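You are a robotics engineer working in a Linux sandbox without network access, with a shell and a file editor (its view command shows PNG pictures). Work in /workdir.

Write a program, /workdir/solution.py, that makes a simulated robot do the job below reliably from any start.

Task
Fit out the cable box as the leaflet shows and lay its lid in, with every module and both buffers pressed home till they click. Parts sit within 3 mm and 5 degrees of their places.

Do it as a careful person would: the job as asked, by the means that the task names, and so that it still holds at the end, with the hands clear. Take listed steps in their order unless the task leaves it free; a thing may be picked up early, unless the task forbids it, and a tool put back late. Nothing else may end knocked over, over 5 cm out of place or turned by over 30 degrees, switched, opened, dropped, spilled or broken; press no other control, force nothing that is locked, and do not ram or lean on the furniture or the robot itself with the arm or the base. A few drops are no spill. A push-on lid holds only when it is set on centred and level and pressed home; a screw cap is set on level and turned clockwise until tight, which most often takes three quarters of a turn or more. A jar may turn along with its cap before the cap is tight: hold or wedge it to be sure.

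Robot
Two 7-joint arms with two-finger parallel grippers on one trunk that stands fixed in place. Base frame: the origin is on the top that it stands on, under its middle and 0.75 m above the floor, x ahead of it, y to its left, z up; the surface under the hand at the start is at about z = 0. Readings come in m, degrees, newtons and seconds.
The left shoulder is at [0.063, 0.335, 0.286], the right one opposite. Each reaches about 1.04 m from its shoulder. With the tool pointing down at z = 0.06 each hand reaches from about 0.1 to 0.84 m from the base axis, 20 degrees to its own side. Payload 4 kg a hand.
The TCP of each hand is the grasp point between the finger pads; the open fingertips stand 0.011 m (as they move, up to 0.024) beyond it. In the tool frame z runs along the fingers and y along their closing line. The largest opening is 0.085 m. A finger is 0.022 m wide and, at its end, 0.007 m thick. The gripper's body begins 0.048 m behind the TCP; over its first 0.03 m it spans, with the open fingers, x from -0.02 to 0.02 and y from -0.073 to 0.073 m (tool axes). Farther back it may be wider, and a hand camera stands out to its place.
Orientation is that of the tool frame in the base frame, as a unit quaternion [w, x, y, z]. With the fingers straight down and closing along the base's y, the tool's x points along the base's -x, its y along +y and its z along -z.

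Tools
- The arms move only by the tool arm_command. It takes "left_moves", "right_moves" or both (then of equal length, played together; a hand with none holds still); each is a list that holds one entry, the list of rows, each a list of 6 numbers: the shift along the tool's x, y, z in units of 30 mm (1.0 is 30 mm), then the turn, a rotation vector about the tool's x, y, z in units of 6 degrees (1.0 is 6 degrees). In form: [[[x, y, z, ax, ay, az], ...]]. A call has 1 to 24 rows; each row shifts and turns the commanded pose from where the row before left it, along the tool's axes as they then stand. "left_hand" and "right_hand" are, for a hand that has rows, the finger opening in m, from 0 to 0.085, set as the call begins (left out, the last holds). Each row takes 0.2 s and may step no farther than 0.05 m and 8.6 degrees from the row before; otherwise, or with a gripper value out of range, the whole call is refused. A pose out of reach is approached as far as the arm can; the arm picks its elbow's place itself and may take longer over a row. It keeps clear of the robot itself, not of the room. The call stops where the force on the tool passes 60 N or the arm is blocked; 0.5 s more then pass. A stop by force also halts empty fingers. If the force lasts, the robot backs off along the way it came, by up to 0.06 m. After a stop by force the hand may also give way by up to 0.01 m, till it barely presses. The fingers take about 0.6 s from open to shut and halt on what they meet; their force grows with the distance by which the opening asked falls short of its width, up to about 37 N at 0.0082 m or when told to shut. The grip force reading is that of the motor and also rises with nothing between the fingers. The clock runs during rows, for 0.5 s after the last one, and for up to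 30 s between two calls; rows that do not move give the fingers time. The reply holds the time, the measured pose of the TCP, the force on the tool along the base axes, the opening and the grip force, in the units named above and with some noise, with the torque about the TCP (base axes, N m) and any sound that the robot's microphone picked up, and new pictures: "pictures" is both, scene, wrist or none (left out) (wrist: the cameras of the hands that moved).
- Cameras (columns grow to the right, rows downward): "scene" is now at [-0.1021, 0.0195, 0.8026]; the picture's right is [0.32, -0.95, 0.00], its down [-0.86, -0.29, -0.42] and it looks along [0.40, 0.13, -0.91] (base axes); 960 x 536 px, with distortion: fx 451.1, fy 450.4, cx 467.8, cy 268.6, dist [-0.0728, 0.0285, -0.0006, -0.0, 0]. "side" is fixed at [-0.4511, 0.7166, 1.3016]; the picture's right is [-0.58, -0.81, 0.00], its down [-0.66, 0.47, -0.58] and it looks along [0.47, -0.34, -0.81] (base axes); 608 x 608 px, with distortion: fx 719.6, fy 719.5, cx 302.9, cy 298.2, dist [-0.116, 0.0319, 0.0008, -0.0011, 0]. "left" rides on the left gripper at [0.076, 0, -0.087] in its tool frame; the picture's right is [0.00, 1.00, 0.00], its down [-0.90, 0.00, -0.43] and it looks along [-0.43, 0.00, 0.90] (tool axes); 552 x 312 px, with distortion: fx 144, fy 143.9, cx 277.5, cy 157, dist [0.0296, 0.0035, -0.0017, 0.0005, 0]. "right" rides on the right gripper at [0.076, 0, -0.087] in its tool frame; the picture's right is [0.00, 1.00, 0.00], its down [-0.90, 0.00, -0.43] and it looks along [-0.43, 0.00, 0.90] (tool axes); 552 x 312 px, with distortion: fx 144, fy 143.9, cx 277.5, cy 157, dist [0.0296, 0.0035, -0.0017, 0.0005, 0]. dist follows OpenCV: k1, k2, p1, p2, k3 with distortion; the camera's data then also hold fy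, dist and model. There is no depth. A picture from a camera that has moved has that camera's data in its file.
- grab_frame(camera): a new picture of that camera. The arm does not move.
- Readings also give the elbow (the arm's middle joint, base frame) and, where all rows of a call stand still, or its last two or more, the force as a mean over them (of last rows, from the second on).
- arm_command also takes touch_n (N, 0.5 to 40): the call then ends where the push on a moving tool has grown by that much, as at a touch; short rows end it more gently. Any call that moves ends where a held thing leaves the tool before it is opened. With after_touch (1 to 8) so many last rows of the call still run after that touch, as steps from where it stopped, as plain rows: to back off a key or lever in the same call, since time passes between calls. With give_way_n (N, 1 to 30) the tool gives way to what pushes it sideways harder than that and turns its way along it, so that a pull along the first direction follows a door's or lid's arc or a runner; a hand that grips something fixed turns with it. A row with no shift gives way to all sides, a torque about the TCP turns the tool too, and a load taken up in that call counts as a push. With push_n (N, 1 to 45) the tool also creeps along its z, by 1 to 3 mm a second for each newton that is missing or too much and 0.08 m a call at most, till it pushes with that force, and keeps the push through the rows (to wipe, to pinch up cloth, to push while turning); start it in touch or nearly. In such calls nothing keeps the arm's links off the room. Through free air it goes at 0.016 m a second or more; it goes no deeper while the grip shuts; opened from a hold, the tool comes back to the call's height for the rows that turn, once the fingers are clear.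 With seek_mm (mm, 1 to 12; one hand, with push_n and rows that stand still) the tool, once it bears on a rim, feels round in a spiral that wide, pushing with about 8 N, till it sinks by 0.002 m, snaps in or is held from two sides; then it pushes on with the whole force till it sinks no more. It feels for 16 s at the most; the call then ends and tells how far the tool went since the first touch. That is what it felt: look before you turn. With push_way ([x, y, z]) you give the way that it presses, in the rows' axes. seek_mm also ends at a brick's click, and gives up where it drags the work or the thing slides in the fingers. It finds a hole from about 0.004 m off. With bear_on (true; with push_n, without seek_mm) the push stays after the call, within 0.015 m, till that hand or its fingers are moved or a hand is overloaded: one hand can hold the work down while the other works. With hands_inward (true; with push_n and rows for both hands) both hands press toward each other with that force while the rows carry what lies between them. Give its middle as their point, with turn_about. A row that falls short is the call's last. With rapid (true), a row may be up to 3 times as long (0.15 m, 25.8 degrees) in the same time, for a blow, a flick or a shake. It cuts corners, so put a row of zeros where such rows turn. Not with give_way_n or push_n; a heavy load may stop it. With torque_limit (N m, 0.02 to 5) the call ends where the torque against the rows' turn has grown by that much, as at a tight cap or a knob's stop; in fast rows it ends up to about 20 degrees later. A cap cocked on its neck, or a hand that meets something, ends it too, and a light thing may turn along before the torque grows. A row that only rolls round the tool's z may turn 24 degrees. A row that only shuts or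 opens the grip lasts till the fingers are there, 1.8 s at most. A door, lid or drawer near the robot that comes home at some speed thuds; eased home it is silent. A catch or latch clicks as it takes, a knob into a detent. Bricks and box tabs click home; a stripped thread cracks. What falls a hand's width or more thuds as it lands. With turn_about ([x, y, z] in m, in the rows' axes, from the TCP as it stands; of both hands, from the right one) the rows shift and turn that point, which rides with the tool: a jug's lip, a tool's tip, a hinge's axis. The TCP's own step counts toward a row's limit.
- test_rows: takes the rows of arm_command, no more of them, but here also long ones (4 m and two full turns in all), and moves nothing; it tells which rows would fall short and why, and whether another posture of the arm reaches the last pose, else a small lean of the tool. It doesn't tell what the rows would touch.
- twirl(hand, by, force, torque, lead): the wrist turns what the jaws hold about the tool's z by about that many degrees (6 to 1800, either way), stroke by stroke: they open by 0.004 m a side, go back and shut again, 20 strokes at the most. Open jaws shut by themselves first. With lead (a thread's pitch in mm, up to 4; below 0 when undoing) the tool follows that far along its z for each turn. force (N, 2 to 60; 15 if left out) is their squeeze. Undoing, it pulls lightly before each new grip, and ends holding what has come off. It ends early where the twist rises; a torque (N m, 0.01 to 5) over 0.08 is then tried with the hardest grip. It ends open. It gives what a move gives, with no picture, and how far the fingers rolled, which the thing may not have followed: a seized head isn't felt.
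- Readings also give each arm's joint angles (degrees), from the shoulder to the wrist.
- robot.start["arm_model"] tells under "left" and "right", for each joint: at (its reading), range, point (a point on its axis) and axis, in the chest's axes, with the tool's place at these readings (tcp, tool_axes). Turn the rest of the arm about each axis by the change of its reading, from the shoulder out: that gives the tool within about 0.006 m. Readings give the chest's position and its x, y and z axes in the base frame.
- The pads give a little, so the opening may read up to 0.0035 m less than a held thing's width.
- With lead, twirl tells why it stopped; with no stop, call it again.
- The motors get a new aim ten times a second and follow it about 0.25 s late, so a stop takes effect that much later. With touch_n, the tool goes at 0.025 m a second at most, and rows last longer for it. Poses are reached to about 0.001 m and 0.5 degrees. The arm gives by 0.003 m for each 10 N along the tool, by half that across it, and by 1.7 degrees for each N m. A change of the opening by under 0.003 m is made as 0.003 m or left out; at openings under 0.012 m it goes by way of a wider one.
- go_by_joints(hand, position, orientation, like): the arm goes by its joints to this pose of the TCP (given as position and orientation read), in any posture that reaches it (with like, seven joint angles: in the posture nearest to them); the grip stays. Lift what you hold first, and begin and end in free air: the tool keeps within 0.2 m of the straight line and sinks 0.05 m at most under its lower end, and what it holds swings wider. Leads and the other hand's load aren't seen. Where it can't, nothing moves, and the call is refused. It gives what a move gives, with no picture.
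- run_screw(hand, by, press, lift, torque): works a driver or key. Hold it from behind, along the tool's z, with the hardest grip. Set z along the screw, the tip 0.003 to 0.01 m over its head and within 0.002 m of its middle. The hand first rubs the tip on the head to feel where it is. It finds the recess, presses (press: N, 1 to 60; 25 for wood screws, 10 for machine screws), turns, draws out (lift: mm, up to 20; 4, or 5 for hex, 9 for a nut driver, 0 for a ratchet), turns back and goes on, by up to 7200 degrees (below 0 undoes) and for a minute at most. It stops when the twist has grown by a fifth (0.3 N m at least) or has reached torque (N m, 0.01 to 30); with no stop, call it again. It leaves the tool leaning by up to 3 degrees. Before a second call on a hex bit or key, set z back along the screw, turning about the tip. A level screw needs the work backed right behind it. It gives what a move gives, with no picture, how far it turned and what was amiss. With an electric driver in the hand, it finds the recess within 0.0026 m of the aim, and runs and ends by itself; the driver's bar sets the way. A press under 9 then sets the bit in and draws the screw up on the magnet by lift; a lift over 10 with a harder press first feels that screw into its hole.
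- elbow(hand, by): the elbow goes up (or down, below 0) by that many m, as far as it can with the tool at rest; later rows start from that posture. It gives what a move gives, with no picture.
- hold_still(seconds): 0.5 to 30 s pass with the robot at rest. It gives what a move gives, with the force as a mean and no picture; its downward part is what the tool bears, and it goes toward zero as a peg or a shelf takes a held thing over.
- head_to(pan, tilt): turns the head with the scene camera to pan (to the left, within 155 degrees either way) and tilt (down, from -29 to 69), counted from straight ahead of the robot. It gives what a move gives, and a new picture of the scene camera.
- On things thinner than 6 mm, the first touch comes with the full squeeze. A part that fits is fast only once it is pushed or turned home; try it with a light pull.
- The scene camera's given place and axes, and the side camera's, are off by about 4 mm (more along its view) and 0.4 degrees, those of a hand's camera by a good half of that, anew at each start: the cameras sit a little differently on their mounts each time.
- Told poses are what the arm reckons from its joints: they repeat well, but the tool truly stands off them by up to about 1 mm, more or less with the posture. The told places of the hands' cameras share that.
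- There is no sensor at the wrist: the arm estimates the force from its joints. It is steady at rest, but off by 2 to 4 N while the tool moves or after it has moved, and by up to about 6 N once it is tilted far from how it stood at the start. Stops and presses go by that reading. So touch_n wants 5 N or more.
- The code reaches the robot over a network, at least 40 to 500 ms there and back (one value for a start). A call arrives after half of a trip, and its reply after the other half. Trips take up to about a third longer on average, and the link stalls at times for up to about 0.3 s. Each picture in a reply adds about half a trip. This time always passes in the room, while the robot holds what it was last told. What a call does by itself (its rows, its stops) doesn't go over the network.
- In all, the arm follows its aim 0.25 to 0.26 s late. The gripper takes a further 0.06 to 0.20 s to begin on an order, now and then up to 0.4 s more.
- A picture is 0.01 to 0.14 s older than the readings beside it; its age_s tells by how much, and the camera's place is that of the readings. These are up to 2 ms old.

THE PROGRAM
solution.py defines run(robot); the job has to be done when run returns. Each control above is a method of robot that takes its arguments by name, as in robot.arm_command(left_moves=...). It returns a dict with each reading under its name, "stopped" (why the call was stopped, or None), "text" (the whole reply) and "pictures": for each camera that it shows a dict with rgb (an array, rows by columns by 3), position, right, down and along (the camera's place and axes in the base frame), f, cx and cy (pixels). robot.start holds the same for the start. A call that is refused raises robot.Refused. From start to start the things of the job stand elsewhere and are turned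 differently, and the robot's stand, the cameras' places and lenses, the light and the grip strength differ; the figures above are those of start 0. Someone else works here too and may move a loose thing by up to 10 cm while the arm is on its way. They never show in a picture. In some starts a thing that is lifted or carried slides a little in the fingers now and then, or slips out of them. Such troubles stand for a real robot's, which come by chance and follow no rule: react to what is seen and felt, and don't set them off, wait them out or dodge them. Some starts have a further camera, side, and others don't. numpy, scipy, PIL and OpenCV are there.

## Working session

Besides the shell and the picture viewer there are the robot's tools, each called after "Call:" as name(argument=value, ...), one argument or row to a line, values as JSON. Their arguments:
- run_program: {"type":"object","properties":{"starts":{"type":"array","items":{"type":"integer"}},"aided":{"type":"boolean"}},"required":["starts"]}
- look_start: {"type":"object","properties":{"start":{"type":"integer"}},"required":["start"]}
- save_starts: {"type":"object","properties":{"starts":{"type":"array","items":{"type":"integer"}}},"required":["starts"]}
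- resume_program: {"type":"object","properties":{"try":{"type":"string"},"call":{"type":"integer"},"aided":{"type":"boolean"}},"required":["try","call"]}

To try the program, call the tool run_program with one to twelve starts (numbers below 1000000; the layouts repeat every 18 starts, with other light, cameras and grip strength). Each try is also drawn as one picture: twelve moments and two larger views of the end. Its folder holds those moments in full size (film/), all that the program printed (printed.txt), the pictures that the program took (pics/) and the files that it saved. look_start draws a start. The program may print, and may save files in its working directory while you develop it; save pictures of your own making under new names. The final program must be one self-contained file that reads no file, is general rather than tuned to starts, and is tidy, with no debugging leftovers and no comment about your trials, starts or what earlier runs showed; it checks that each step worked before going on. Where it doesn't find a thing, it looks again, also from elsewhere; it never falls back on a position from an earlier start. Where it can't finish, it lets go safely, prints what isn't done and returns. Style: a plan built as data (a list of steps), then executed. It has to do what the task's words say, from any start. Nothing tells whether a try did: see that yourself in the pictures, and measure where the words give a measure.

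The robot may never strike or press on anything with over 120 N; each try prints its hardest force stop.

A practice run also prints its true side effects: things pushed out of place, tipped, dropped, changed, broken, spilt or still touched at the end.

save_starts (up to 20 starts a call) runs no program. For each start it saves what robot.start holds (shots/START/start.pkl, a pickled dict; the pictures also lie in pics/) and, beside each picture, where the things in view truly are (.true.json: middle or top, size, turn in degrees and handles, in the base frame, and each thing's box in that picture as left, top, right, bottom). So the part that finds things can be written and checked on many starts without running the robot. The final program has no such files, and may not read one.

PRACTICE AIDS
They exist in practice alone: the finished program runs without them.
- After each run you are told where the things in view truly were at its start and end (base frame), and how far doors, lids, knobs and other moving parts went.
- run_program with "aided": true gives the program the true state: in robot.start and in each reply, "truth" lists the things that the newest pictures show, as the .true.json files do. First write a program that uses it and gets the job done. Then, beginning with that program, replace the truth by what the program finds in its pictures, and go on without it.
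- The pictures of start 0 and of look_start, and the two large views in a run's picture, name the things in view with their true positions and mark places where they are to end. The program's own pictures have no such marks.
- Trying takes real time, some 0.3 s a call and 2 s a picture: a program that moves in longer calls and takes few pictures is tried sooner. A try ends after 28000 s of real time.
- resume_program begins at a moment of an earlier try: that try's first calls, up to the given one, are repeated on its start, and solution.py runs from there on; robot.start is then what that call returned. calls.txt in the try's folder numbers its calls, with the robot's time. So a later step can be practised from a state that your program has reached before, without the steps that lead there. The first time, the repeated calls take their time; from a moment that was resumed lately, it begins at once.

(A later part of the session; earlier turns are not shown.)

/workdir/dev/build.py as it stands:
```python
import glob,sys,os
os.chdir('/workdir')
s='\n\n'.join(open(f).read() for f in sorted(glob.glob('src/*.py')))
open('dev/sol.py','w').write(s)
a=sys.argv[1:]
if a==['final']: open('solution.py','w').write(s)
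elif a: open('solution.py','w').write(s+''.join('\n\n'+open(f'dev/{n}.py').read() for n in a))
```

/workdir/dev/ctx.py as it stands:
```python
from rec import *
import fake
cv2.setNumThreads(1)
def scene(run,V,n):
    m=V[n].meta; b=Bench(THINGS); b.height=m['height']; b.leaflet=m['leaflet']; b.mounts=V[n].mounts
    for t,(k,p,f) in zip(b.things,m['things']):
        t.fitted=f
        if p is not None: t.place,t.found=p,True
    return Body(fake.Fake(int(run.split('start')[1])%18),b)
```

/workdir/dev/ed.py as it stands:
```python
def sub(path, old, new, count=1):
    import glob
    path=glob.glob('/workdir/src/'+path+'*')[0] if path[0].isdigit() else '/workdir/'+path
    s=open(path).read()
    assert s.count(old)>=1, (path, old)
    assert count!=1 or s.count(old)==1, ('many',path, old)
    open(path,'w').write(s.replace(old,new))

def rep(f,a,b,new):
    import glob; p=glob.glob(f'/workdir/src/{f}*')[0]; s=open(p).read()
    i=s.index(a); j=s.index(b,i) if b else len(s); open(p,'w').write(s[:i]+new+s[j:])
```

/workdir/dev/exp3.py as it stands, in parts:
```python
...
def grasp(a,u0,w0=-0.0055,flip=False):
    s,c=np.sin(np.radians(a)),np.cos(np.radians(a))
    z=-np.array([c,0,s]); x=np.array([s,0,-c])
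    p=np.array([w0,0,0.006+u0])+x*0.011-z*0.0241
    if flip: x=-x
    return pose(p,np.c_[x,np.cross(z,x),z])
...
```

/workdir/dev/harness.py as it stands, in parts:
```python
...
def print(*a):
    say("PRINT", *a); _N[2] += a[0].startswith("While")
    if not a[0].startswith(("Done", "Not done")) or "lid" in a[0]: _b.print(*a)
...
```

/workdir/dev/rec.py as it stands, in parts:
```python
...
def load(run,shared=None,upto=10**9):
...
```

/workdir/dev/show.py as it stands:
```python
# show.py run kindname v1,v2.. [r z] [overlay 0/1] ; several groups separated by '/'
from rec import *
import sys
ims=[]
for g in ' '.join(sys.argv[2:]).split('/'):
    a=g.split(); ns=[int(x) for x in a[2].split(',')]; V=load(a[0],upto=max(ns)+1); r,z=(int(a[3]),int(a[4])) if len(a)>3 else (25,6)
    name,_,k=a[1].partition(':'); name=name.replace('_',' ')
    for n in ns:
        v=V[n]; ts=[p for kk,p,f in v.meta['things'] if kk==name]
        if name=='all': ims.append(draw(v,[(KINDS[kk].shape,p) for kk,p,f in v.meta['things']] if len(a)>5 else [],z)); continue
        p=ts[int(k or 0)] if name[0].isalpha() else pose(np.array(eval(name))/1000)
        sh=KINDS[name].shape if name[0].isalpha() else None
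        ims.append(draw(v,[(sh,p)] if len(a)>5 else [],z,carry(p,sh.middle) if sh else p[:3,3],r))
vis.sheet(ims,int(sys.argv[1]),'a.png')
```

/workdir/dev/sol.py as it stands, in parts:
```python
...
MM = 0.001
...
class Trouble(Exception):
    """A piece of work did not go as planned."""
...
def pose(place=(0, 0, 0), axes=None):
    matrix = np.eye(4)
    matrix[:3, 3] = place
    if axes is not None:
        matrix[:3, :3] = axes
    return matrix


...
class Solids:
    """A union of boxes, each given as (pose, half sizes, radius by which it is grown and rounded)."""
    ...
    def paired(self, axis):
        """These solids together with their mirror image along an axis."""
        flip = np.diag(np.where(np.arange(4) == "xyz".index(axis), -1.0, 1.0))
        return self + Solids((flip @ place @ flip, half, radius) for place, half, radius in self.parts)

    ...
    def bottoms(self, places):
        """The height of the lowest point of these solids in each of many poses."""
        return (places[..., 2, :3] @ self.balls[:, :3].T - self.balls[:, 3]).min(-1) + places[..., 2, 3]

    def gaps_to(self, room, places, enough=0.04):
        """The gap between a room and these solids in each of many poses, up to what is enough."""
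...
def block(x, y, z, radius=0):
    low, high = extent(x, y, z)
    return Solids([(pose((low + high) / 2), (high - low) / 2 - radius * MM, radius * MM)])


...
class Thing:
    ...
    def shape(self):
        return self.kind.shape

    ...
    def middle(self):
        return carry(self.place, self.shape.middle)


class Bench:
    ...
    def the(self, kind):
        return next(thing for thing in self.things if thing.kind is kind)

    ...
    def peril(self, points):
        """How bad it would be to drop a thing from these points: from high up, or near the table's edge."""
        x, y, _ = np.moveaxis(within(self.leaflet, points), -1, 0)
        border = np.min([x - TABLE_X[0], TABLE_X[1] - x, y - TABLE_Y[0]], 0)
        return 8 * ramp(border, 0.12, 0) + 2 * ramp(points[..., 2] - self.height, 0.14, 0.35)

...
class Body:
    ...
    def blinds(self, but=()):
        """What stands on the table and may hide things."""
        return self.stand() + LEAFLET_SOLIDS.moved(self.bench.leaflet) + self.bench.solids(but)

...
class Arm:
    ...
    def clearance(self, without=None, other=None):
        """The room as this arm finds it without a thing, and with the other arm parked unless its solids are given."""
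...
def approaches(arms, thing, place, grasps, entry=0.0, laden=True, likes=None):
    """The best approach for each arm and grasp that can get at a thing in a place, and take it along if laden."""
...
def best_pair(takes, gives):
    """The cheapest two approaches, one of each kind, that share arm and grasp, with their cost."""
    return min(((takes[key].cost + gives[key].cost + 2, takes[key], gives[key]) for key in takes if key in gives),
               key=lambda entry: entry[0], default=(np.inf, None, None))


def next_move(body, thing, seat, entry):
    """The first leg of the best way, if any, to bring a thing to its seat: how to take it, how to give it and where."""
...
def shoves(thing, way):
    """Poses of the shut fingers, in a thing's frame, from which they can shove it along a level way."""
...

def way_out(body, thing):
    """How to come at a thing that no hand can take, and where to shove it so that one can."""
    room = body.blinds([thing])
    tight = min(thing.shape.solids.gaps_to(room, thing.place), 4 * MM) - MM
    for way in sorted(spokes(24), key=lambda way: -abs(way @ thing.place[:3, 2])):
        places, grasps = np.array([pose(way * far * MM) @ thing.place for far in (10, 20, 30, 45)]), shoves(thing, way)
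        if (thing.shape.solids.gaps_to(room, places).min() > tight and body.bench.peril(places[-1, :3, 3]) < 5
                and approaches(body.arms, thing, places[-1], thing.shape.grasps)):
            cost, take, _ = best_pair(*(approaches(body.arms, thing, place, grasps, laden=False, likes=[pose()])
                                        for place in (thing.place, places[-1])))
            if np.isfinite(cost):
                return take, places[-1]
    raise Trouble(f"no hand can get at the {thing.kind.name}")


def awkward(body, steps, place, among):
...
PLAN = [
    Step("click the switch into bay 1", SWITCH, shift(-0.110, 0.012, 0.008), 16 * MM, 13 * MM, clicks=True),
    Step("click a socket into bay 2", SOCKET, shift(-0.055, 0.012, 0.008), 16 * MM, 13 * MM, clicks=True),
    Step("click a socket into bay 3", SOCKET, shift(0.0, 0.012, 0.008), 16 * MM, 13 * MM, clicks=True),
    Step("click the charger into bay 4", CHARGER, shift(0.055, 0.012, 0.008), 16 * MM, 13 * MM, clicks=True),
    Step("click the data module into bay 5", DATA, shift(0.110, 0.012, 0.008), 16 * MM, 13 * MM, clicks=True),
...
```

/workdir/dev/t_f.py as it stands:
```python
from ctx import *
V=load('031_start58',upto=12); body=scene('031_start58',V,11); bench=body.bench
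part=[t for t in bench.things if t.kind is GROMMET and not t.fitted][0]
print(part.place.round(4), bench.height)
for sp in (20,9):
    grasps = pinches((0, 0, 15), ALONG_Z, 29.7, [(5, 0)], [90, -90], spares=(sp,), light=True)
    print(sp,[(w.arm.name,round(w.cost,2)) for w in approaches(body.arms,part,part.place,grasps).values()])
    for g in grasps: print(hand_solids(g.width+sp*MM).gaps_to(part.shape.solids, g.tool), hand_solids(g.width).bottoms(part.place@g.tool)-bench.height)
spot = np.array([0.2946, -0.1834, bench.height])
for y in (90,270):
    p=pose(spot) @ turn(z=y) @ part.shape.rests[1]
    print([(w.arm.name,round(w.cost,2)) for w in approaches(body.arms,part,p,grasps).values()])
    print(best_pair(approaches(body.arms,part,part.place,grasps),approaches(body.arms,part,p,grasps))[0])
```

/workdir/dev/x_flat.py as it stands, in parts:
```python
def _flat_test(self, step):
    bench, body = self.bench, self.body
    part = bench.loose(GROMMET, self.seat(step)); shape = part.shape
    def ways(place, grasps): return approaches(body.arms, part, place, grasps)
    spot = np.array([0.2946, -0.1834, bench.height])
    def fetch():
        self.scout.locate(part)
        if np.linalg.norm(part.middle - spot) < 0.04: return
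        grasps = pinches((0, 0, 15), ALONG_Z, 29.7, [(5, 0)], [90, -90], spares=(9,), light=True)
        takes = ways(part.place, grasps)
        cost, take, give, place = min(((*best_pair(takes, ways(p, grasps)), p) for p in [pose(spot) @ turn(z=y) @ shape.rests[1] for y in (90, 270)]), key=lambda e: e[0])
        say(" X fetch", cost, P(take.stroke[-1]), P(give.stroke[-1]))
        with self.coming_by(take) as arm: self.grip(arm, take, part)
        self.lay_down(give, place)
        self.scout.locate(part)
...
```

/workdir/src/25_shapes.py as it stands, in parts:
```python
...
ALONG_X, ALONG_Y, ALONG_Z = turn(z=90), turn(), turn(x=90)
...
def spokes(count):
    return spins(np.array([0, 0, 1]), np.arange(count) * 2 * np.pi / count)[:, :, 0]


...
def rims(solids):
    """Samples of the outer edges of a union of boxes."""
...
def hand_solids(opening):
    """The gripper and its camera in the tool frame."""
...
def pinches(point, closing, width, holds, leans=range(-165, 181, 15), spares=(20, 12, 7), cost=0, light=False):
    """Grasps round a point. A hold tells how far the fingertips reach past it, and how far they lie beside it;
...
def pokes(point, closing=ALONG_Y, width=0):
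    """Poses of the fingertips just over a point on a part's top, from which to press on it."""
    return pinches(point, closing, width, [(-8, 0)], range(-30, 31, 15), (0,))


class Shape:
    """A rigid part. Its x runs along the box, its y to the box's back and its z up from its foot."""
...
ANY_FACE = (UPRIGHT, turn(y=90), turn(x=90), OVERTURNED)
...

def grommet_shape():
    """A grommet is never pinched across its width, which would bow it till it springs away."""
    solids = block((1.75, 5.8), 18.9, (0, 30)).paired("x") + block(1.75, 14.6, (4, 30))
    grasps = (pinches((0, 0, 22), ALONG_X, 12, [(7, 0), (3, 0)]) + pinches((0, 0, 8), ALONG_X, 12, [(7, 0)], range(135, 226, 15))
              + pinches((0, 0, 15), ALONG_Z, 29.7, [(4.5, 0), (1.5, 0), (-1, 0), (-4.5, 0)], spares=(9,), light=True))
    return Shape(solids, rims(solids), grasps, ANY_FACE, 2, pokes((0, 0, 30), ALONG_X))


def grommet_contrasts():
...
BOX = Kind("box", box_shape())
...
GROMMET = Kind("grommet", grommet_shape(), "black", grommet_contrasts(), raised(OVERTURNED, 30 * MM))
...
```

```bash
cd /workdir/dev && cat >> t_f.py <<'EOF'
print(p.round(4))
for g in grasps: print(hand_solids(g.width).bottoms(p@g.tool)-bench.height)
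grasps = pinches((0, 0, 15), ALONG_Z, 29.7, [(5, 0)], [90, -90], spares=(20,), light=True)
print([(w.arm.name,round(w.cost,2)) for w in approaches(body.arms,part,p,grasps).values()])
cl=body.arms[0].clearance(without=part)
for pt in cl.room.parts:
    g=hand_solids(0.0387).gaps_to(Solids([pt]), p@grasps[0].tool), hand_solids(0.0387).gaps_to(Solids([pt]), p@grasps[2].tool)
    if min(g)<0.005: print(pt,g)
EOF
OMP_NUM_THREADS=1 python t_f.py | tail -n +19 | cut -c1-200; grep -n "WALL =\|FENCES =" ../src/*.py
```

```text
[[-0.      1.     -0.      0.2946]
 [-0.     -0.     -1.     -0.1684]
 [-1.      0.      0.     -0.0029]
 [ 0.      0.      0.      1.    ]]
-0.3685799609790571
-0.3685799609790571
0.0007999999999999952
0.0007999999999999952
[]
(array([[-0.70283063,  0.71135723,  0.        ,  0.17341241],
       [-0.71135723, -0.70283063,  0.        , -0.35449126],
       [ 0.        ,  0.        ,  1.        ,  0.02182909],
       [ 0.        ,  0.        ,  0.        ,  1.        ]]), array([0.16  , 0.0015, 0.0275]), 0.0) (array(0.02550975), array(0.00063002))
(array([[-0.70283063,  0.71135723,  0.        ,  0.3017058 ],
       [-0.71135723, -0.70283063,  0.        , -0.25843337],
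       [ 0.        ,  0.        ,  1.        ,  0.03632909],
       [ 0.        ,  0.        ,  0.        ,  1.        ]]), array([0.0015 , 0.02225, 0.013  ]), 0.0) (array(0.03903351), array(0.00196043))
../src/50_leaflet.py:6:WALL = block(3000, (100, 1000), 3000).moved(turn(z=1.5)).paired("x")
../src/50_leaflet.py:7:FENCES = block((900, 2000), 3000, 3000).paired("x")
```

```bash
cd /workdir && sed -i 's/np.array(\[0.2946, -0.1834, bench.height\])/np.array([0.27, -0.165, bench.height])/; s/for y in (90, 270)/for y in (90, 270, 135, 315)/' dev/x_flat.py && python dev/build.py harness resume x_flat
```

```text
(no output)
```

Call:
resume_program(
  try="025_start58",
  call=407,
)

```text
start 58: the program ran to its end; ended at 1482 s after 221 calls; force stops 0; side effects: none; picture: runs/033_start58/film.png
truly, at the start (base frame, m): cable box middle [0.214, -0.392, 0.02], turned -134.0 degrees; cord grommet middle [-0.123, 0.013, 0.006], turned 178.0 degrees; cord grommet middle [-0.249, -0.048, 0.006], turned 90.0 degrees; flap frame middle [0.222, 0.044, 0.002], turned -49.0 degrees; flap lid middle [0.488, -0.227, 0.0], turned -50.0 degrees; switch module middle [0.421, -0.387, 0.008], turned 90.0 degrees; socket module middle [0.571, -0.589, 0.008], turned -47.0 degrees; socket module middle [0.432, -0.526, 0.008], turned -153.0 degrees; charger module middle [0.138, -0.192, 0.008], turned 28.0 degrees; data module middle [0.498, -0.464, 0.008], turned -40.0 degrees; lid buffer middle [-0.074, -0.051, -0.002], turned 80.0 degrees; cable box leaflet middle [0.493, 0.044, 0.124], turned -49.0 degrees
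truly, at the end (base frame, m): cable box middle [0.217, -0.397, 0.02], turned -135.0 degrees; cord grommet middle [0.328, -0.285, 0.034], turned 45.0 degrees; cord grommet middle [0.271, -0.164, -0.003], turned -140.0 degrees; flap frame middle [0.222, 0.044, 0.002], turned -49.0 degrees; flap lid middle [0.488, -0.227, 0.0], turned -50.0 degrees; switch module middle [0.302, -0.327, 0.017], turned -134.0 degrees; socket module middle [0.226, -0.406, 0.017], turned -134.0 degrees; socket module middle [0.264, -0.367, 0.016], turned -134.0 degrees; charger module middle [0.187, -0.445, 0.017], turned 45.0 degrees; data module middle [0.148, -0.485, 0.017], turned -135.0 degrees; lid buffer middle [-0.074, -0.051, -0.002], turned 80.0 degrees; lid buffer middle [0.065, -0.048, -0.002], turned 153.0 degrees; buffer holder middle [0.101, 0.021, -0.003], turned -50.0 degrees; cable box leaflet middle [0.493, 0.044, 0.124], turned -49.0 degrees
While trying to test: the grommet slipped out of the fingers.
```

```bash
cd /workdir && grep " X \|PRINT" runs/033_start58/log.txt | cut -c1-130; echo
```

```text
 X fetch 3.0014865751455764 (-257.2 25.6 15.5 | yaw 73.1 tilt 0.0) (270.0 -165.0 15.5 | yaw -180.0 tilt 0.0)
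PRINT While trying to test: the grommet slipped out of the fingers.
 X fetch 3.134107086733571 (-241.8 137.1 15.5 | yaw 82.2 tilt 0.0) (270.0 -165.0 15.5 | yaw 45.0 tilt 0.0)
 X none 45 -4.5 0 1
 X test right 30 -1 0 1 bottom 0.3 gf 9.8
 X widths [29.6 29.6 29.6 29.6 29.6 29.6 29.6 29.6]
 X none 45 -4.5 0 1
 X test right 30 -1 0 1 bottom 0.2 gf 9.5
 X widths [29.6 29.6 29.6 29.6 29.6 29.6 29.6 29.6]
 X none 45 -4.5 0 1
 X test right 30 -1 0 1 bottom 0.3 gf 7.7
 X widths [29.6 29.6 29.6 29.6 29.6 29.6 29.6 29.6]
 X none 45 -4.5 0 1
 X test right 30 -1 0 1 bottom 0.5 gf 7.3
 X widths [29.6 29.6 29.6 29.6 29.6 29.6 29.6 29.6]
 X none 45 -4.5 0 1
```

```bash
cd /workdir && grep -B8 "PRINT" runs/033_start58/log.txt | sed -e "s/'//g" -e 's/ q \[[^]]*\]//' -e 's/, like: \[[^]]*\]//' | cut -c1-150; python dev/build.py harness
```

```text
   c339 t1091 cpu4 arm {left_moves: 1} (-257.3 25.9 81.5 | yaw 73.2 tilt 0.2) F [-0.3, 0.3, 0.1] w38.8   
   c340 t1094 cpu4 arm {left_moves: 12, touch_n: 6} (-257.1 26.0 21.4 | yaw 73.2 tilt 0.5) F [-0.3, -0.5, 1.0] w38.8   
   c341 t1097 cpu4 arm {left_moves: 14, touch_n: 6} (-257.4 25.7 13.8 | yaw 73.2 tilt 0.4) F [-0.9, 0.5, 0.2] w38.8  stopped in row 9 (left hand): the
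   c342 t1098 cpu4 arm {left_moves: 8, touch_n: 6} (-257.5 25.7 13.8 | yaw 73.2 tilt 0.4) F [0.0, 0.7, 0.2] w38.8  stopped in row 4 (left hand): the f
   c343 t1099 cpu4 arm {left_moves: 1, left_hand: 0.026} (-257.4 25.7 14.9 | yaw 72.8 tilt 0.3) F [0.6, 0.6, 3.2] w29.6   
   c344 t1100 cpu4 arm {left_moves: 2} (-256.8 25.4 20.3 | yaw 72.8 tilt 0.3) F [-0.3, 2.3, -0.3] w29.6   
   c345 t1102 cpu4 arm {left_moves: 6} (-258.1 26.3 81.7 | yaw 73.3 tilt 0.3) F [1.3, -0.1, 0.0] w29.6   
   c346 t1106 cpu6 go_ {hand: left} (-124.3 149.3 128.0 | yaw -253.2 tilt 0.3) F [0.7, 2.1, 1.4] w26.8  stopped (left hand): the held thing left the t
PRINT While trying to test: the grommet slipped out of the fingers.
```

Call:
run_program(
  starts=[72,73,74,75,76,77,78,79],
)

```text
start 72: the program ran to its end; ended at 1553 s after 573 calls; force stops 0; side effects: none; picture: runs/034_start72/film.png
truly, at the start (base frame, m): cable box middle [0.196, 0.121, 0.029], turned -90.0 degrees; cord grommet middle [0.369, 0.629, 0.015], turned 25.0 degrees; cord grommet middle [-0.009, 0.312, 0.015], turned 19.0 degrees; flap frame middle [0.349, 0.358, 0.011], turned -89.0 degrees; flap lid middle [0.366, -0.05, 0.009], turned -89.0 degrees; switch module middle [0.166, -0.104, 0.016], turned 101.0 degrees; socket module middle [0.267, -0.087, 0.016], turned -129.0 degrees; socket module middle [0.189, -0.295, 0.016], turned 66.0 degrees; charger module middle [0.144, -0.212, 0.016], turned -127.0 degrees; data module middle [0.049, 0.156, 0.016], turned 176.0 degrees; lid buffer middle [0.183, 0.325, 0.006], turned 153.0 degrees; lid buffer middle [0.102, 0.149, 0.006], turned -176.0 degrees; cable box leaflet middle [0.544, 0.168, 0.132], turned -87.0 degrees;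 buffer holder middle [0.222, 0.426, 0.006], turned -89.0 degrees
truly, at the end (base frame, m): cable box middle [0.196, 0.121, 0.029], turned -90.0 degrees; cord grommet middle [0.197, 0.279, 0.043], turned -90.0 degrees; cord grommet middle [-0.009, 0.312, 0.015], turned 19.0 degrees; flap frame middle [0.349, 0.358, 0.011], turned -89.0 degrees; flap lid middle [0.366, -0.05, 0.009], turned -89.0 degrees; switch module middle [0.209, 0.231, 0.025], turned 90.0 degrees; socket module middle [0.208, 0.121, 0.025], turned -91.0 degrees; socket module middle [0.208, 0.176, 0.025], turned -91.0 degrees; charger module middle [0.207, 0.066, 0.025], turned 89.0 degrees; data module middle [0.207, 0.011, 0.024], turned 90.0 degrees; lid buffer middle [0.102, 0.149, 0.006], turned -176.0 degrees; buffer holder middle [0.222, 0.426, 0.006], turned -89.0 degrees
Done: slide a grommet into the left notch.
While trying to slide a grommet into the right notch: no hand can get at the grommet.
While trying to slide a grommet into the right notch: no hand can get at the grommet.
While trying to slide a grommet into the right notch: no hand can get at the grommet.
While trying to slide a grommet into the right notch: no hand can get at the grommet.
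While trying to slide a grommet into the right notch: no hand can get at the grommet.
While trying to slide a grommet into the right notch: no hand can get at the grommet.
While trying to slide a grommet into the right notch: no hand can get at the grommet.
While trying to slide a grommet into the right notch: no hand can get at the grommet.
DEV CAP

start 73: the program ran to its end; ended at 2617 s after 1043 calls; force stops 0; side effects: none; picture: runs/034_start73/film.png
truly, at the start (base frame, m): 
truly, at the end (base frame, m): cable box middle [0.228, -0.222, 0.025], turned -95.0 degrees; cord grommet middle [0.241, -0.064, 0.039], turned -95.0 degrees; flap frame middle [0.228, -0.222, 0.05], turned -95.0 degrees; flap lid middle [0.239, -0.223, 0.066], turned 85.0 degrees; lid buffer middle [0.204, -0.09, 0.048], turned -42.0 degrees
While trying to click a socket into bay 3: the socket slipped out of the fingers.
While trying to click a socket into bay 3: the socket is not where it was.
While trying to slide a grommet into the left notch: the grommet slipped out of the fingers.
While trying to slide a grommet into the left notch: the grommet slipped out of the fingers.
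Done: slide a grommet into the left notch.
Done: slide a grommet into the right notch.
While trying to set the frame on the box: the frame slipped out of the fingers.
While trying to click a buffer into the right hole: the fingers did not close on the buffer as they should.
Done: lay the lid into the frame.

start 74: the program ran to its end; ended at 1367 s after 629 calls; force stops 0; side effects: none; picture: runs/034_start74/film.png
truly, at the start (base frame, m): cable box middle [0.322, -0.23, 0.029], turned -40.0 degrees; cord grommet middle [0.157, -0.33, 0.015], turned -23.0 degrees; cord grommet middle [0.246, -0.357, 0.015], turned 135.0 degrees; flap frame middle [0.289, 0.04, 0.011], turned -42.0 degrees; flap lid middle [0.589, -0.169, 0.009], turned -37.0 degrees; switch module middle [0.497, -0.516, 0.016], turned -103.0 degrees; socket module middle [0.67, -0.397, 0.016], turned 11.0 degrees; socket module middle [0.515, -0.368, 0.016], turned 87.0 degrees; charger module middle [0.584, -0.438, 0.016], turned -152.0 degrees; data module middle [0.347, -0.471, 0.016], turned -63.0 degrees; lid buffer middle [0.145, -0.254, 0.006], turned 79.0 degrees; lid buffer middle [-0.027, -0.105, 0.006], turned 83.0 degrees; cable box leaflet middle [0.552, 0.087, 0.132], turned -40.0 degrees
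truly, at the end (base frame, m): cable box middle [0.327, -0.229, 0.029], turned -39.0 degrees; cord grommet middle [0.204, -0.129, 0.043], turned -39.0 degrees; cord grommet middle [0.45, -0.329, 0.043], turned 141.0 degrees; flap frame middle [0.328, -0.229, 0.054], turned -39.0 degrees; flap lid middle [0.334, -0.222, 0.07], turned -39.0 degrees; lid buffer middle [0.205, -0.174, 0.052], turned 172.0 degrees; lid buffer middle [0.406, -0.338, 0.052], turned 162.0 degrees
Done: slide a grommet into the left notch.
Done: slide a grommet into the right notch.
While trying to click a buffer into the left hole: the fingers did not close on the buffer as they should.
Done: lay the lid into the frame.

start 75: the program ran to its end; ended at 1646 s after 691 calls; force stops 0; side effects: none; picture: runs/034_start75/film.png
truly, at the start (base frame, m): cable box middle [0.203, -0.135, 0.02], turned -46.0 degrees; cord grommet middle [0.065, -0.226, 0.006], turned -147.0 degrees; cord grommet middle [0.01, -0.113, 0.006], turned -96.0 degrees; flap frame middle [0.223, 0.108, 0.002], turned -54.0 degrees; flap lid middle [0.437, -0.167, 0.0], turned -50.0 degrees; switch module middle [0.409, -0.421, 0.007], turned 176.0 degrees; socket module middle [0.338, -0.322, 0.007], turned -164.0 degrees; socket module middle [0.217, -0.474, 0.007], turned 23.0 degrees; charger module middle [0.135, -0.264, 0.007], turned -134.0 degrees; data module middle [0.189, -0.352, 0.007], turned -54.0 degrees; lid buffer middle [-0.027, 0.129, -0.003], turned 168.0 degrees; lid buffer middle [-0.057, 0.201, -0.003], turned -157.0 degrees; cable box leaflet middle [0.479, 0.105, 0.123], turned -50.0 degrees
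truly, at the end (base frame, m): cable box middle [0.216, -0.151, 0.02], turned -47.0 degrees; cord grommet middle [0.323, -0.268, 0.034], turned -48.0 degrees; flap frame middle [0.217, -0.151, 0.045], turned -47.0 degrees; flap lid middle [0.225, -0.145, 0.061], turned -47.0 degrees; switch module middle [0.151, -0.062, 0.015], turned -48.0 degrees; socket module middle [0.188, -0.102, 0.015], turned 133.0 degrees; socket module middle [0.225, -0.143, 0.016], turned 132.0 degrees; charger module middle [0.262, -0.184, 0.016], turned 133.0 degrees; data module middle [0.3, -0.224, 0.016], turned -47.0 degrees; lid buffer middle [0.103, -0.079, 0.043], turned 19.0 degrees; lid buffer middle [0.279, -0.271, 0.043], turned 80.0 degrees
Done: slide a grommet into the left notch.
Done: slide a grommet into the right notch.
While trying to click a buffer into the right hole: the fingers did not close on the buffer as they should.
While trying to click a buffer into the right hole: no hand can get at the buffer.
While trying to click a buffer into the right hole: no hand can get at the buffer.
Done: lay the lid into the frame.

start 76: the program ran to its end; ended at 1620 s after 671 calls; force stops 0; side effects: none; picture: runs/034_start76/film.png
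truly, at the start (base frame, m): cable box middle [0.214, -0.392, 0.02], turned -134.0 degrees; cord grommet middle [-0.123, 0.013, 0.006], turned 178.0 degrees; cord grommet middle [-0.249, -0.048, 0.006], turned 90.0 degrees; flap frame middle [0.222, 0.044, 0.002], turned -49.0 degrees; flap lid middle [0.488, -0.227, 0.0], turned -50.0 degrees; switch module middle [0.421, -0.387, 0.008], turned 90.0 degrees; socket module middle [0.571, -0.589, 0.008], turned -47.0 degrees; socket module middle [0.432, -0.526, 0.008], turned -153.0 degrees; charger module middle [0.138, -0.192, 0.008], turned 28.0 degrees; data module middle [0.498, -0.464, 0.008], turned -40.0 degrees; lid buffer middle [-0.074, -0.052, -0.002], turned 80.0 degrees; lid buffer middle [0.066, -0.049, -0.002], turned 153.0 degrees; cable box leaflet middle [0.493, 0.044, 0.124], turned -49.0 degrees
truly, at the end (base frame, m): cable box middle [0.214, -0.392, 0.02], turned -134.0 degrees; flap frame middle [0.215, -0.392, 0.045], turned -134.0 degrees; flap lid middle [0.222, -0.399, 0.061], turned -135.0 degrees; switch module middle [0.3, -0.322, 0.016], turned 46.0 degrees; socket module middle [0.223, -0.4, 0.016], turned -135.0 degrees; socket module middle [0.262, -0.361, 0.016], turned -134.0 degrees; charger module middle [0.184, -0.439, 0.017], turned 45.0 degrees; lid buffer middle [0.281, -0.275, 0.043], turned -53.0 degrees
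While trying to click the switch into bay 1: the box is not where it was.
Done: slide a grommet into the left notch.
Done: slide a grommet into the right notch.
Done: lay the lid into the frame.

start 77: the program ran to its end; ended at 921 s after 373 calls; force stops 0; side effects: none; picture: runs/034_start77/film.png
truly, at the start (base frame, m): cable box middle [0.29, -0.154, 0.022], turned -51.0 degrees; cord grommet middle [-0.114, 0.155, 0.008], turned 59.0 degrees; cord grommet middle [-0.182, 0.0, 0.008], turned 10.0 degrees; flap frame middle [0.288, 0.089, 0.004], turned -50.0 degrees; flap lid middle [0.507, -0.202, 0.002], turned -51.0 degrees; switch module middle [0.42, -0.457, 0.01], turned 147.0 degrees; socket module middle [0.546, -0.535, 0.01], turned 98.0 degrees; socket module middle [0.19, -0.324, 0.01], turned -11.0 degrees; charger module middle [0.521, -0.426, 0.01], turned -177.0 degrees; data module middle [0.19, -0.223, 0.01], turned -57.0 degrees; lid buffer middle [0.104, -0.097, 0.0], turned 91.0 degrees; lid buffer middle [0.046, -0.091, 0.0], turned 128.0 degrees; cable box leaflet middle [0.552, 0.065, 0.126], turned -49.0 degrees
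truly, at the end (base frame, m): cable box middle [0.29, -0.154, 0.022], turned -51.0 degrees; cord grommet middle [0.18, 0.064, -0.001], turned -70.0 degrees; cord grommet middle [-0.182, 0.0, 0.008], turned 10.0 degrees; flap frame middle [0.288, 0.089, 0.004], turned -50.0 degrees; flap lid middle [0.507, -0.202, 0.002], turned -51.0 degrees; switch module middle [0.23, -0.061, 0.018], turned -51.0 degrees; socket module middle [0.299, -0.147, 0.018], turned 129.0 degrees; socket module middle [0.265, -0.104, 0.018], turned -51.0 degrees; charger module middle [0.334, -0.189, 0.018], turned 129.0 degrees; data module middle [0.369, -0.232, 0.018], turned -51.0 degrees; lid buffer middle [0.104, -0.097, 0.0], turned 91.0 degrees; lid buffer middle [0.046, -0.091, 0.0], turned 128.0 degrees; buffer holder middle [0.145, 0.063, 0.011], turned -54.0 degrees; cable box leaflet middle [0.552, 0.065, 0.126], turned -49.0 degrees
While trying to click the switch into bay 1: the switch is not where it was.
While trying to slide a grommet into the left notch: the grommet slipped out of the fingers.
While trying to slide a grommet into the left notch: no hand can get at the grommet.
While trying to slide a grommet into the left notch: no hand can get at the grommet.
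While trying to slide a grommet into the left notch: no hand can get at the grommet.
While trying to slide a grommet into the left notch: no hand can get at the grommet.
While trying to slide a grommet into the left notch: no hand can get at the grommet.
While trying to slide a grommet into the left notch: no hand can get at the grommet.
DEV CAP

start 78: the program ran to its end; ended at 1708 s after 714 calls; force stops 0; side effects: none; picture: runs/034_start78/film.png
truly, at the start (base frame, m): cable box middle [0.249, -0.17, 0.02], turned -42.0 degrees; cord grommet middle [-0.193, 0.083, 0.006], turned 141.0 degrees; cord grommet middle [-0.092, -0.244, 0.006], turned -44.0 degrees; flap frame middle [0.206, 0.084, 0.002], turned -41.0 degrees; flap lid middle [0.453, -0.18, 0.0], turned -43.0 degrees; switch module middle [0.555, -0.484, 0.008], turned 50.0 degrees; socket module middle [0.224, -0.36, 0.008], turned -97.0 degrees; socket module middle [0.312, -0.441, 0.008], turned 91.0 degrees; charger module middle [0.45, -0.365, 0.008], turned 162.0 degrees; data module middle [0.472, -0.537, 0.008], turned 54.0 degrees; lid buffer middle [-0.017, -0.097, -0.003], turned 38.0 degrees; lid buffer middle [0.075, -0.223, -0.003], turned -172.0 degrees; cable box leaflet middle [0.496, 0.086, 0.123], turned -42.0 degrees; buffer holder middle [0.087, 0.038, -0.003], turned -42.0 degrees
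truly, at the end (base frame, m): cable box middle [0.25, -0.17, 0.02], turned -43.0 degrees; cord grommet middle [0.367, -0.277, 0.034], turned 138.0 degrees; cord grommet middle [0.133, -0.063, 0.034], turned -43.0 degrees; flap frame middle [0.25, -0.171, 0.045], turned -43.0 degrees; flap lid middle [0.258, -0.164, 0.061], turned -43.0 degrees; lid buffer middle [0.322, -0.285, 0.043], turned 72.0 degrees; lid buffer middle [0.131, -0.109, 0.043], turned 8.0 degrees
While trying to click the data module into bay 5: the data module slipped out of the fingers.
While trying to slide a grommet into the left notch: the grommet slipped out of the fingers.
Done: slide a grommet into the left notch.
Done: slide a grommet into the right notch.
Done: lay the lid into the frame.

start 79: the program ran to its end; ended at 1500 s after 575 calls; force stops 0; side effects: none; picture: runs/034_start79/film.png
truly, at the start (base frame, m): cable box middle [0.239, -0.14, 0.027], turned -47.0 degrees; cord grommet middle [0.147, 0.342, 0.013], turned -137.0 degrees; cord grommet middle [-0.013, 0.15, 0.013], turned -166.0 degrees; flap frame middle [0.204, 0.136, 0.009], turned -45.0 degrees; flap lid middle [0.472, -0.154, 0.007], turned -53.0 degrees; switch module middle [0.444, -0.443, 0.015], turned -37.0 degrees; socket module middle [0.31, -0.354, 0.015], turned -148.0 degrees; socket module middle [0.415, -0.344, 0.015], turned -173.0 degrees; charger module middle [0.329, -0.504, 0.015], turned -20.0 degrees; data module middle [0.166, -0.277, 0.015], turned 81.0 degrees; lid buffer middle [0.088, 0.018, 0.004], turned -10.0 degrees; lid buffer middle [0.139, -0.196, 0.004], turned 70.0 degrees; cable box leaflet middle [0.506, 0.106, 0.131], turned -47.0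 degrees
truly, at the end (base frame, m): cable box middle [0.235, -0.14, 0.027], turned -48.0 degrees; cord grommet middle [0.341, -0.257, 0.041], turned -48.0 degrees; cord grommet middle [0.129, -0.023, 0.041], turned 132.0 degrees; flap frame middle [0.235, -0.14, 0.052], turned -48.0 degrees; flap lid middle [0.243, -0.134, 0.068], turned -48.0 degrees; switch module middle [0.17, -0.05, 0.023], turned 132.0 degrees; lid buffer middle [0.122, -0.067, 0.05], turned 22.0 degrees; lid buffer middle [0.297, -0.26, 0.05], turned 60.0 degrees
Done: slide a grommet into the left notch.
Done: slide a grommet into the right notch.
While trying to click a buffer into the left hole: the fingers did not come down on the table.
Done: lay the lid into the frame.
```

```bash
cd /workdir; grep -n "^   view\|PRINT While\| note" runs/034_start77/log.txt | awk '/PRINT.*slipped/{f=1} f' | awk '/view/{printf " v%s",$3; next}{printf "\n%s",$0}' | cut -c1-150 | head -14; grep -n "^   view\|PRINT While\| note\| move\|wayout" runs/034_start75/log.txt | awk '/PRINT.*did not close/{f=1} f' | awk '/view/{printf " v%s",$3; next}{printf "\n%s",$0}' | cut -c1-170 | head -24
```

```text
451:PRINT While trying to slide a grommet into the left notch: the grommet slipped out of the fingers. v69 v70 v71 v72 v73 v74 v75 v76 v77
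481: note box (290.2 -153.8 -6.7 | yaw -50.9 tilt 0.0) sup 0.81 shown 1817 score 0.00 ok
482: note grommet (193.1 71.1 -0.9 | yaw -156.8 tilt 90.0) sup 0.84 shown 84 score 0.59 ok v78 v79
490: note grommet (193.6 71.3 -0.9 | yaw -156.9 tilt 90.0) sup 0.78 shown 82 score 0.63 ok
492:PRINT While trying to slide a grommet into the left notch: no hand can get at the grommet. v80 v81
500: note grommet (193.7 71.4 -0.9 | yaw -156.6 tilt 90.0) sup 0.77 shown 82 score 0.62 ok
502:PRINT While trying to slide a grommet into the left notch: no hand can get at the grommet. v82 v83 v84 v85 v86 v87 v88 v89 v90 v91 v92 v93 v94 v95
563: note box (290.7 -154.0 -6.7 | yaw -50.9 tilt 0.0) sup 0.85 shown 2068 score 0.00 ok
564: note grommet (194.1 71.4 -0.9 | yaw -155.9 tilt 90.0) sup 0.77 shown 109 score 0.58 ok v99 v100
573: note grommet (194.0 69.6 -0.9 | yaw -156.6 tilt 90.0) sup 0.79 shown 107 score 0.67 ok
575:PRINT While trying to slide a grommet into the left notch: no hand can get at the grommet. v101 v102
582: note grommet (193.8 69.6 -0.9 | yaw -156.7 tilt 90.0) sup 0.81 shown 106 score 0.67 ok
584:PRINT While trying to slide a grommet into the left notch: no hand can get at the grommet. v103 v104

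705:PRINT While trying to click a buffer into the right hole: the fingers did not close on the buffer as they should. v92 v93
716: note buffer (-57.6 193.6 -3.0 | yaw -224.5 tilt 90.0) sup 0.28 shown 0 score 0.28 REJECTED v94 v95 v96 v97 v98 v99 v100 v101 v102
749: note frame (221.1 -150.4 33.6 | yaw -46.8 tilt 0.0) sup 0.80 shown 674 score 0.00 ok v103 v104
762: note buffer (695.2 16.1 -3.0 | yaw -40.3 tilt 90.0) sup 0.50 shown 0 score 0.50 ok v105 v106
770: note buffer (700.8 1.6 -3.0 | yaw -5.8 tilt 90.0) sup 0.45 shown 0 score 0.45 ok
771: move buffer NONE 1.1s
772:PRINT While trying to click a buffer into the right hole: no hand can get at the buffer. v107 v108
781: note buffer (693.8 9.9 -3.0 | yaw -3.0 tilt 90.0) sup 0.43 shown 0 score 0.43 ok
782: move buffer NONE 1.0s
783:PRINT While trying to click a buffer into the right hole: no hand can get at the buffer. v109 v110 v111 v112 v113 v114 v115 v116 v117 v118 v119 v120 v121 v122 v123 v1
845: note frame (221.1 -150.9 33.6 | yaw -46.6 tilt 0.0) sup 0.78 shown 1529 score 0.00 ok v126 v127
855: note buffer (92.4 14.6 -3.0 | yaw -101.2 tilt 90.0) sup 0.30 shown 0 score 0.30 REJECTED v128 v129
865: note buffer (49.8 -53.0 -3.0 | yaw 64.6 tilt 90.0) sup 0.28 shown 0 score 0.27 REJECTED v130 v131
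883: note buffer (-38.0 237.7 -3.0 | yaw -19.4 tilt 90.0) sup 0.60 shown 0 score 0.60 ok v132 v133
898: note buffer (-37.2 240.2 -3.0 | yaw -26.8 tilt 90.0) sup 0.56 shown 0 score 0.56 ok
899: move buffer right SEAT take 2.7 (-9.4 226.1 13.3 | yaw -26.8 tilt 60.0) op32 give 1.5 (289.7 -253.8 64.8 | yaw -106.6 tilt 30.0) op20 4.8s v134
906: note buffer (-36.6 239.4 -3.0 | yaw -17.8 tilt 90.0) sup 0.64 shown 0 score 0.63 ok v135
921: note buffer (294.0 -240.1 97.8 | yaw 73.7 tilt 0.1) sup 0.43 shown 15 score 0.00 ok
923: note frame (222.3 -151.0 33.6 | yaw -46.4 tilt 0.0) sup 0.76 shown 383 score 0.00 ok v136
927: note buffer (286.3 -269.4 45.3 | yaw 73.7 tilt 0.1) sup 0.60 shown 16 score 0.00 ok
929: note frame (222.3 -151.4 33.6 | yaw -46.1 tilt 0.0) sup 0.78 shown 354 score 0.00 ok v137
950: note frame (218.9 -151.2 33.6 | yaw -47.1 tilt 0.0) sup 0.75 shown 355 score 0.00 ok v138 v139
959: note lid (437.3 -167.5 -9.4 | yaw -229.6 tilt 0.0) sup 0.65 shown 521 score 0.54 ok
```

```bash
cd /workdir/dev && python show.py 2 034_start77 all 78,79,99,100 0 1 && echo ok
```

```text
ok
```

View /workdir/dev/a.png

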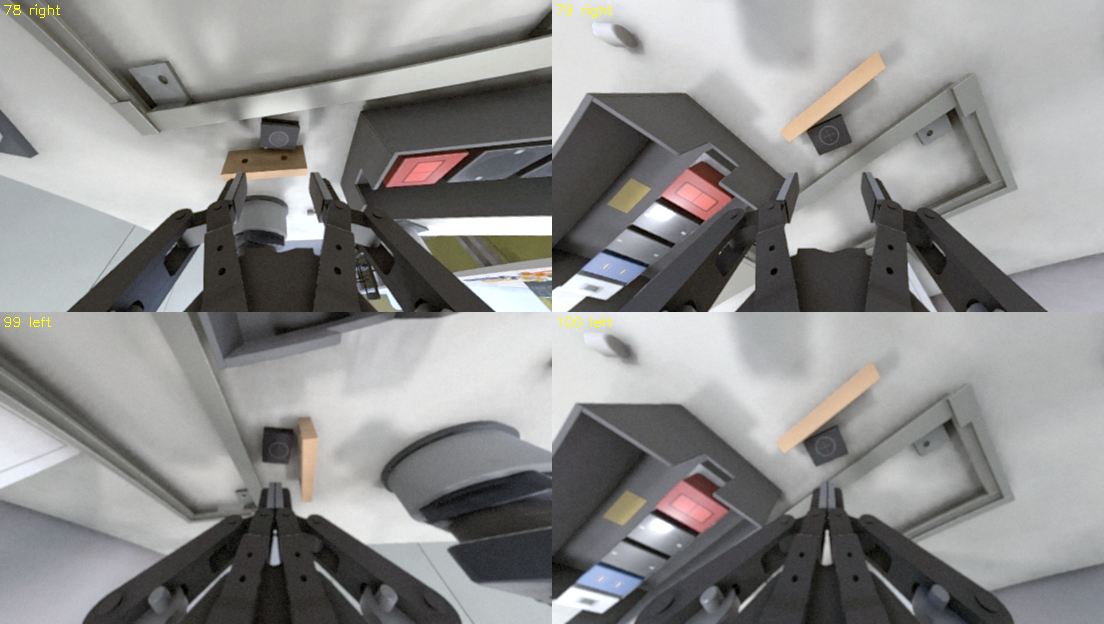

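```bash
cd /workdir/dev && python - <<'EOF'
from ed import sub, rep
rep('25','def grommet_shape():','    return Shape(solids, rims(solids), grasps, ANY_FACE, 2, pokes((0, 0, 30)','''def grommet_shape():
    """A grommet, which bows and springs away if it is pinched across its width by only one of its plates."""
    solids = block((1.75, 5.8), 18.9, (0, 30)).paired("x") + block(1.75, 14.6, (4, 30))
    grasps = (pinches((0, 0, 22), ALONG_X, 12, [(7, 0), (3, 0)])
              + pinches((0, 0, 8), ALONG_X, 12, [(7, 0)], range(135, 226, 15))
              + pinches((0, 0, 15), ALONG_Y, 38, [(4.5, 0)], spares=(9,), cost=4, light=True)
              + pinches((0, 0, 15), ALONG_Z, 29.7, [(4.5, 0), (1.5, 0), (-1, 0), (-4.5, 0)], spares=(9,), light=True))
''')
rep('70','def way_out(body, thing):','    raise Trouble(f"no hand can get at the {thing.kind.name}")','''def way_out(body, thing):
    """How to come at a thing that no hand can take, and where to shove it so that one can."""
    room = body.blinds([thing])
    tight = min(thing.shape.solids.gaps_to(room, thing.place), 4 * MM) - 2 * MM
    for far, way in itertools.product((45, 90, 135), sorted(spokes(48), key=lambda way: -abs(way @ thing.place[:3, 2]))):
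        places = np.array([pose(way * length * MM) @ thing.place for length in np.linspace(0, far, 10)])
        if thing.shape.solids.gaps_to(room, places).min() < tight or body.bench.peril(places[-1, :3, 3]) > 5:
            continue
        grasps = [grasp for grasp in shoves(thing, way) if hand_solids(0).gaps_to(room, places @ grasp.tool) > MM]
        if grasps and approaches(body.arms, thing, places[-1], thing.shape.grasps):
            cost, take, _ = best_pair(*(approaches(body.arms, thing, place, grasps, laden=False, likes=[pose()])
                                        for place in (thing.place, places[-1])))
            if np.isfinite(cost):
                return take, places[-1]
''')
EOF
cd ..; python dev/build.py; cd dev; cat > t_f.py <<'EOF'
from ctx import *
import time
for run,n in (('034_start77',82),('034_start72',90)):
    V=load(run,upto=n+1); n=min(n,len(V)-1); body=scene(run,V,n); bench=body.bench
    parts=[t for t in bench.things if t.kind is GROMMET and not t.fitted and t.found]
    part=max(parts,key=lambda t:t.place[0,3]); print(run, part.middle.round(3))
    t=time.time(); take,give,place=next_move(body,part,bench.the(BOX).place@PLAN[6 if '72' in run else 5].seat,0.03)
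    print(take and (take.grasp.width,take.cost,give.cost,place[:3,3].round(3)),time.time()-t)
    t=time.time()
    try: take,place=way_out(body,part); print('shove',(place-part.place)[:3,3].round(3),take.cost,time.time()-t)
    except Trouble as e: print(e,time.time()-t)
EOF
OMP_NUM_THREADS=1 python t_f.py; cd ..; for r in 034_start73 034_start74 034_start75 034_start79; do n=$(grep -n "PRINT While.*buffer" runs/$r/log.txt | head -1 | cut -d: -f1); echo == $r; sed -n "$((n-22)),$((n+22))p" runs/$r/log.txt | grep "note\|move\|view\|hand': 0.0}\|PRINT" | sed -e "s/'//g" -e 's/ q \[[^]]*\]//' | grep -v "^   c.*pictures" | grep "note\| move \|view\|_hand: 0.0}\|PRINT" | awk '/^   view/{printf " v%s",$2; next}{printf "\n%s",$0}' | cut -c1-150; echo; done
```

```text
034_start77 [-0.182  0.001  0.008]
(0.012, np.float64(0.5458413882245124), np.float64(0.4926671277148503), array([ 0.19 , -0.031,  0.021])) 0.5318801403045654
== 034_start73

 note buffer (391.4 -109.0 2.7 | yaw 89.1 tilt 90.0) sup 0.80 shown 0 score 0.80 ok
 move buffer left SEAT take 2.2 (391.9 -77.8 19.0 | yaw 89.1 tilt 60.0) op32 give 1.6 (197.3 -341.5 70.5 | yaw -154.7 tilt 30.0) op20 4.2s v198
 note buffer (391.2 -107.1 2.7 | yaw -269.8 tilt 90.0) sup 0.80 shown 0 score 0.79 ok
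   c816 t2062 cpu300 arm {left_moves: 1, left_hand: 0.0} (391.2 -76.8 19.4 | yaw 89.7 tilt 59.8) F [-2.1, -1.1, 1.6] w0.0  stopped in row 1 (left hand
PRINT While trying to click a buffer into the right hole: the fingers did not close on the buffer as they should. v199 v200
 note buffer (385.7 -106.0 2.7 | yaw -47.1 tilt 90.0) sup 0.24 shown 0 score 0.24 REJECTED v201 v202 v203 v204

== 034_start74
 v86
 note buffer (346.7 -46.1 5.7 | yaw -45.9 tilt 90.0) sup 0.64 shown 0 score 0.64 ok
 move buffer right SEAT take 2.7 (368.4 -68.6 22.0 | yaw -45.9 tilt 60.0) op32 give 1.5 (215.3 -167.4 74.0 | yaw -159.2 tilt 30.0) op20 4.6s v87
 note buffer (348.9 -47.2 5.7 | yaw -45.8 tilt 90.0) sup 0.63 shown 0 score 0.63 ok
   c386 t858 cpu134 arm {right_moves: 1, right_hand: 0.0} (370.3 -69.9 21.8 | yaw -46.2 tilt 59.7) F [-3.1, 2.0, -1.4] w0.0   
PRINT While trying to click a buffer into the left hole: the fingers did not close on the buffer as they should. v88 v89
 note buffer (350.9 -62.8 6.2 | yaw -14.5 tilt 90.0) sup 0.22 shown 0 score 0.21 REJECTED v90 v91 v92 v93

== 034_start75
 v90
 note buffer (-48.3 204.7 -3.0 | yaw -163.2 tilt 90.0) sup 0.51 shown 0 score 0.51 ok
 move buffer right SEAT take 2.5 (-78.2 195.8 13.3 | yaw -163.2 tilt 60.0) op32 give 1.5 (289.6 -253.4 64.8 | yaw -106.5 tilt 30.0) op20 4.8s v91
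 note buffer (-49.6 202.2 -3.0 | yaw -157.5 tilt 90.0) sup 0.70 shown 0 score 0.70 ok
   c450 t1006 cpu152 arm {right_moves: 1, right_hand: 0.0} (-78.2 190.3 13.1 | yaw -157.8 tilt 59.8) F [-2.1, -3.2, -1.1] w0.0   
PRINT While trying to click a buffer into the right hole: the fingers did not close on the buffer as they should. v92 v93
 note buffer (-57.6 193.6 -3.0 | yaw -224.5 tilt 90.0) sup 0.28 shown 0 score 0.28 REJECTED v94 v95 v96

== 034_start79

PRINT Done: set the frame on the box. v80 v81
 note buffer (79.2 18.3 5.1 | yaw -8.0 tilt 90.0) sup 0.82 shown 0 score 0.82 ok
 move buffer right via (286.1 51.5 5.1 | yaw -45.0 tilt 90.0) take 3.2 (88.7 21.4 26.8 | yaw -98.0 tilt 30.0) op30 give 2.1 (287.5 40.2 26.1 | yaw -13
 note buffer (79.4 17.0 5.1 | yaw 3.9 tilt 90.0) sup 0.68 shown 0 score 0.68 ok
PRINT While trying to click a buffer into the left hole: the fingers did not come down on the table. v83 v84
 note buffer (79.3 18.1 5.1 | yaw -6.7 tilt 90.0) sup 0.78 shown 0 score 0.78 ok
 move buffer right via (-171.6 -40.9 5.1 | yaw -225.0 tilt 90.0) take 4.8 (88.7 21.4 26.8 | yaw 83.3 tilt 30.0) op25 give 2.1 (-177.0 -33.6 27.2 | yaw
 note buffer (79.5 20.3 5.1 | yaw -10.7 tilt 90.0) sup 0.61 shown 0 score 0.61 ok
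   c378 t1026 cpu172 arm {right_moves: 1, right_hand: 0.0} (89.2 22.7 27.6 | yaw 79.4 tilt 29.8) F [-0.4, 0.3, -0.9] w17.2   
Traceback (most recent call last):
  File "/workdir/dev/t_f.py", line 10, in <module>
    try: take,place=way_out(body,part); print('shove',(place-part.place)[:3,3].round(3),take.cost,time.time()-t)
                    ~~~~~~~^^^^^^^^^^^
  File "/workdir/dev/sol.py", line 1857, in way_out
    grasps = [grasp for grasp in shoves(thing, way) if hand_solids(0).gaps_to(room, places @ grasp.tool) > MM]
                                                       ^^^^^^^^^^^^^^^^^^^^^^^^^^^^^^^^^^^^^^^^^^^^^^^^^^^^^^
ValueError: The truth value of an array with more than one element is ambiguous. Use a.any() or a.all()
```

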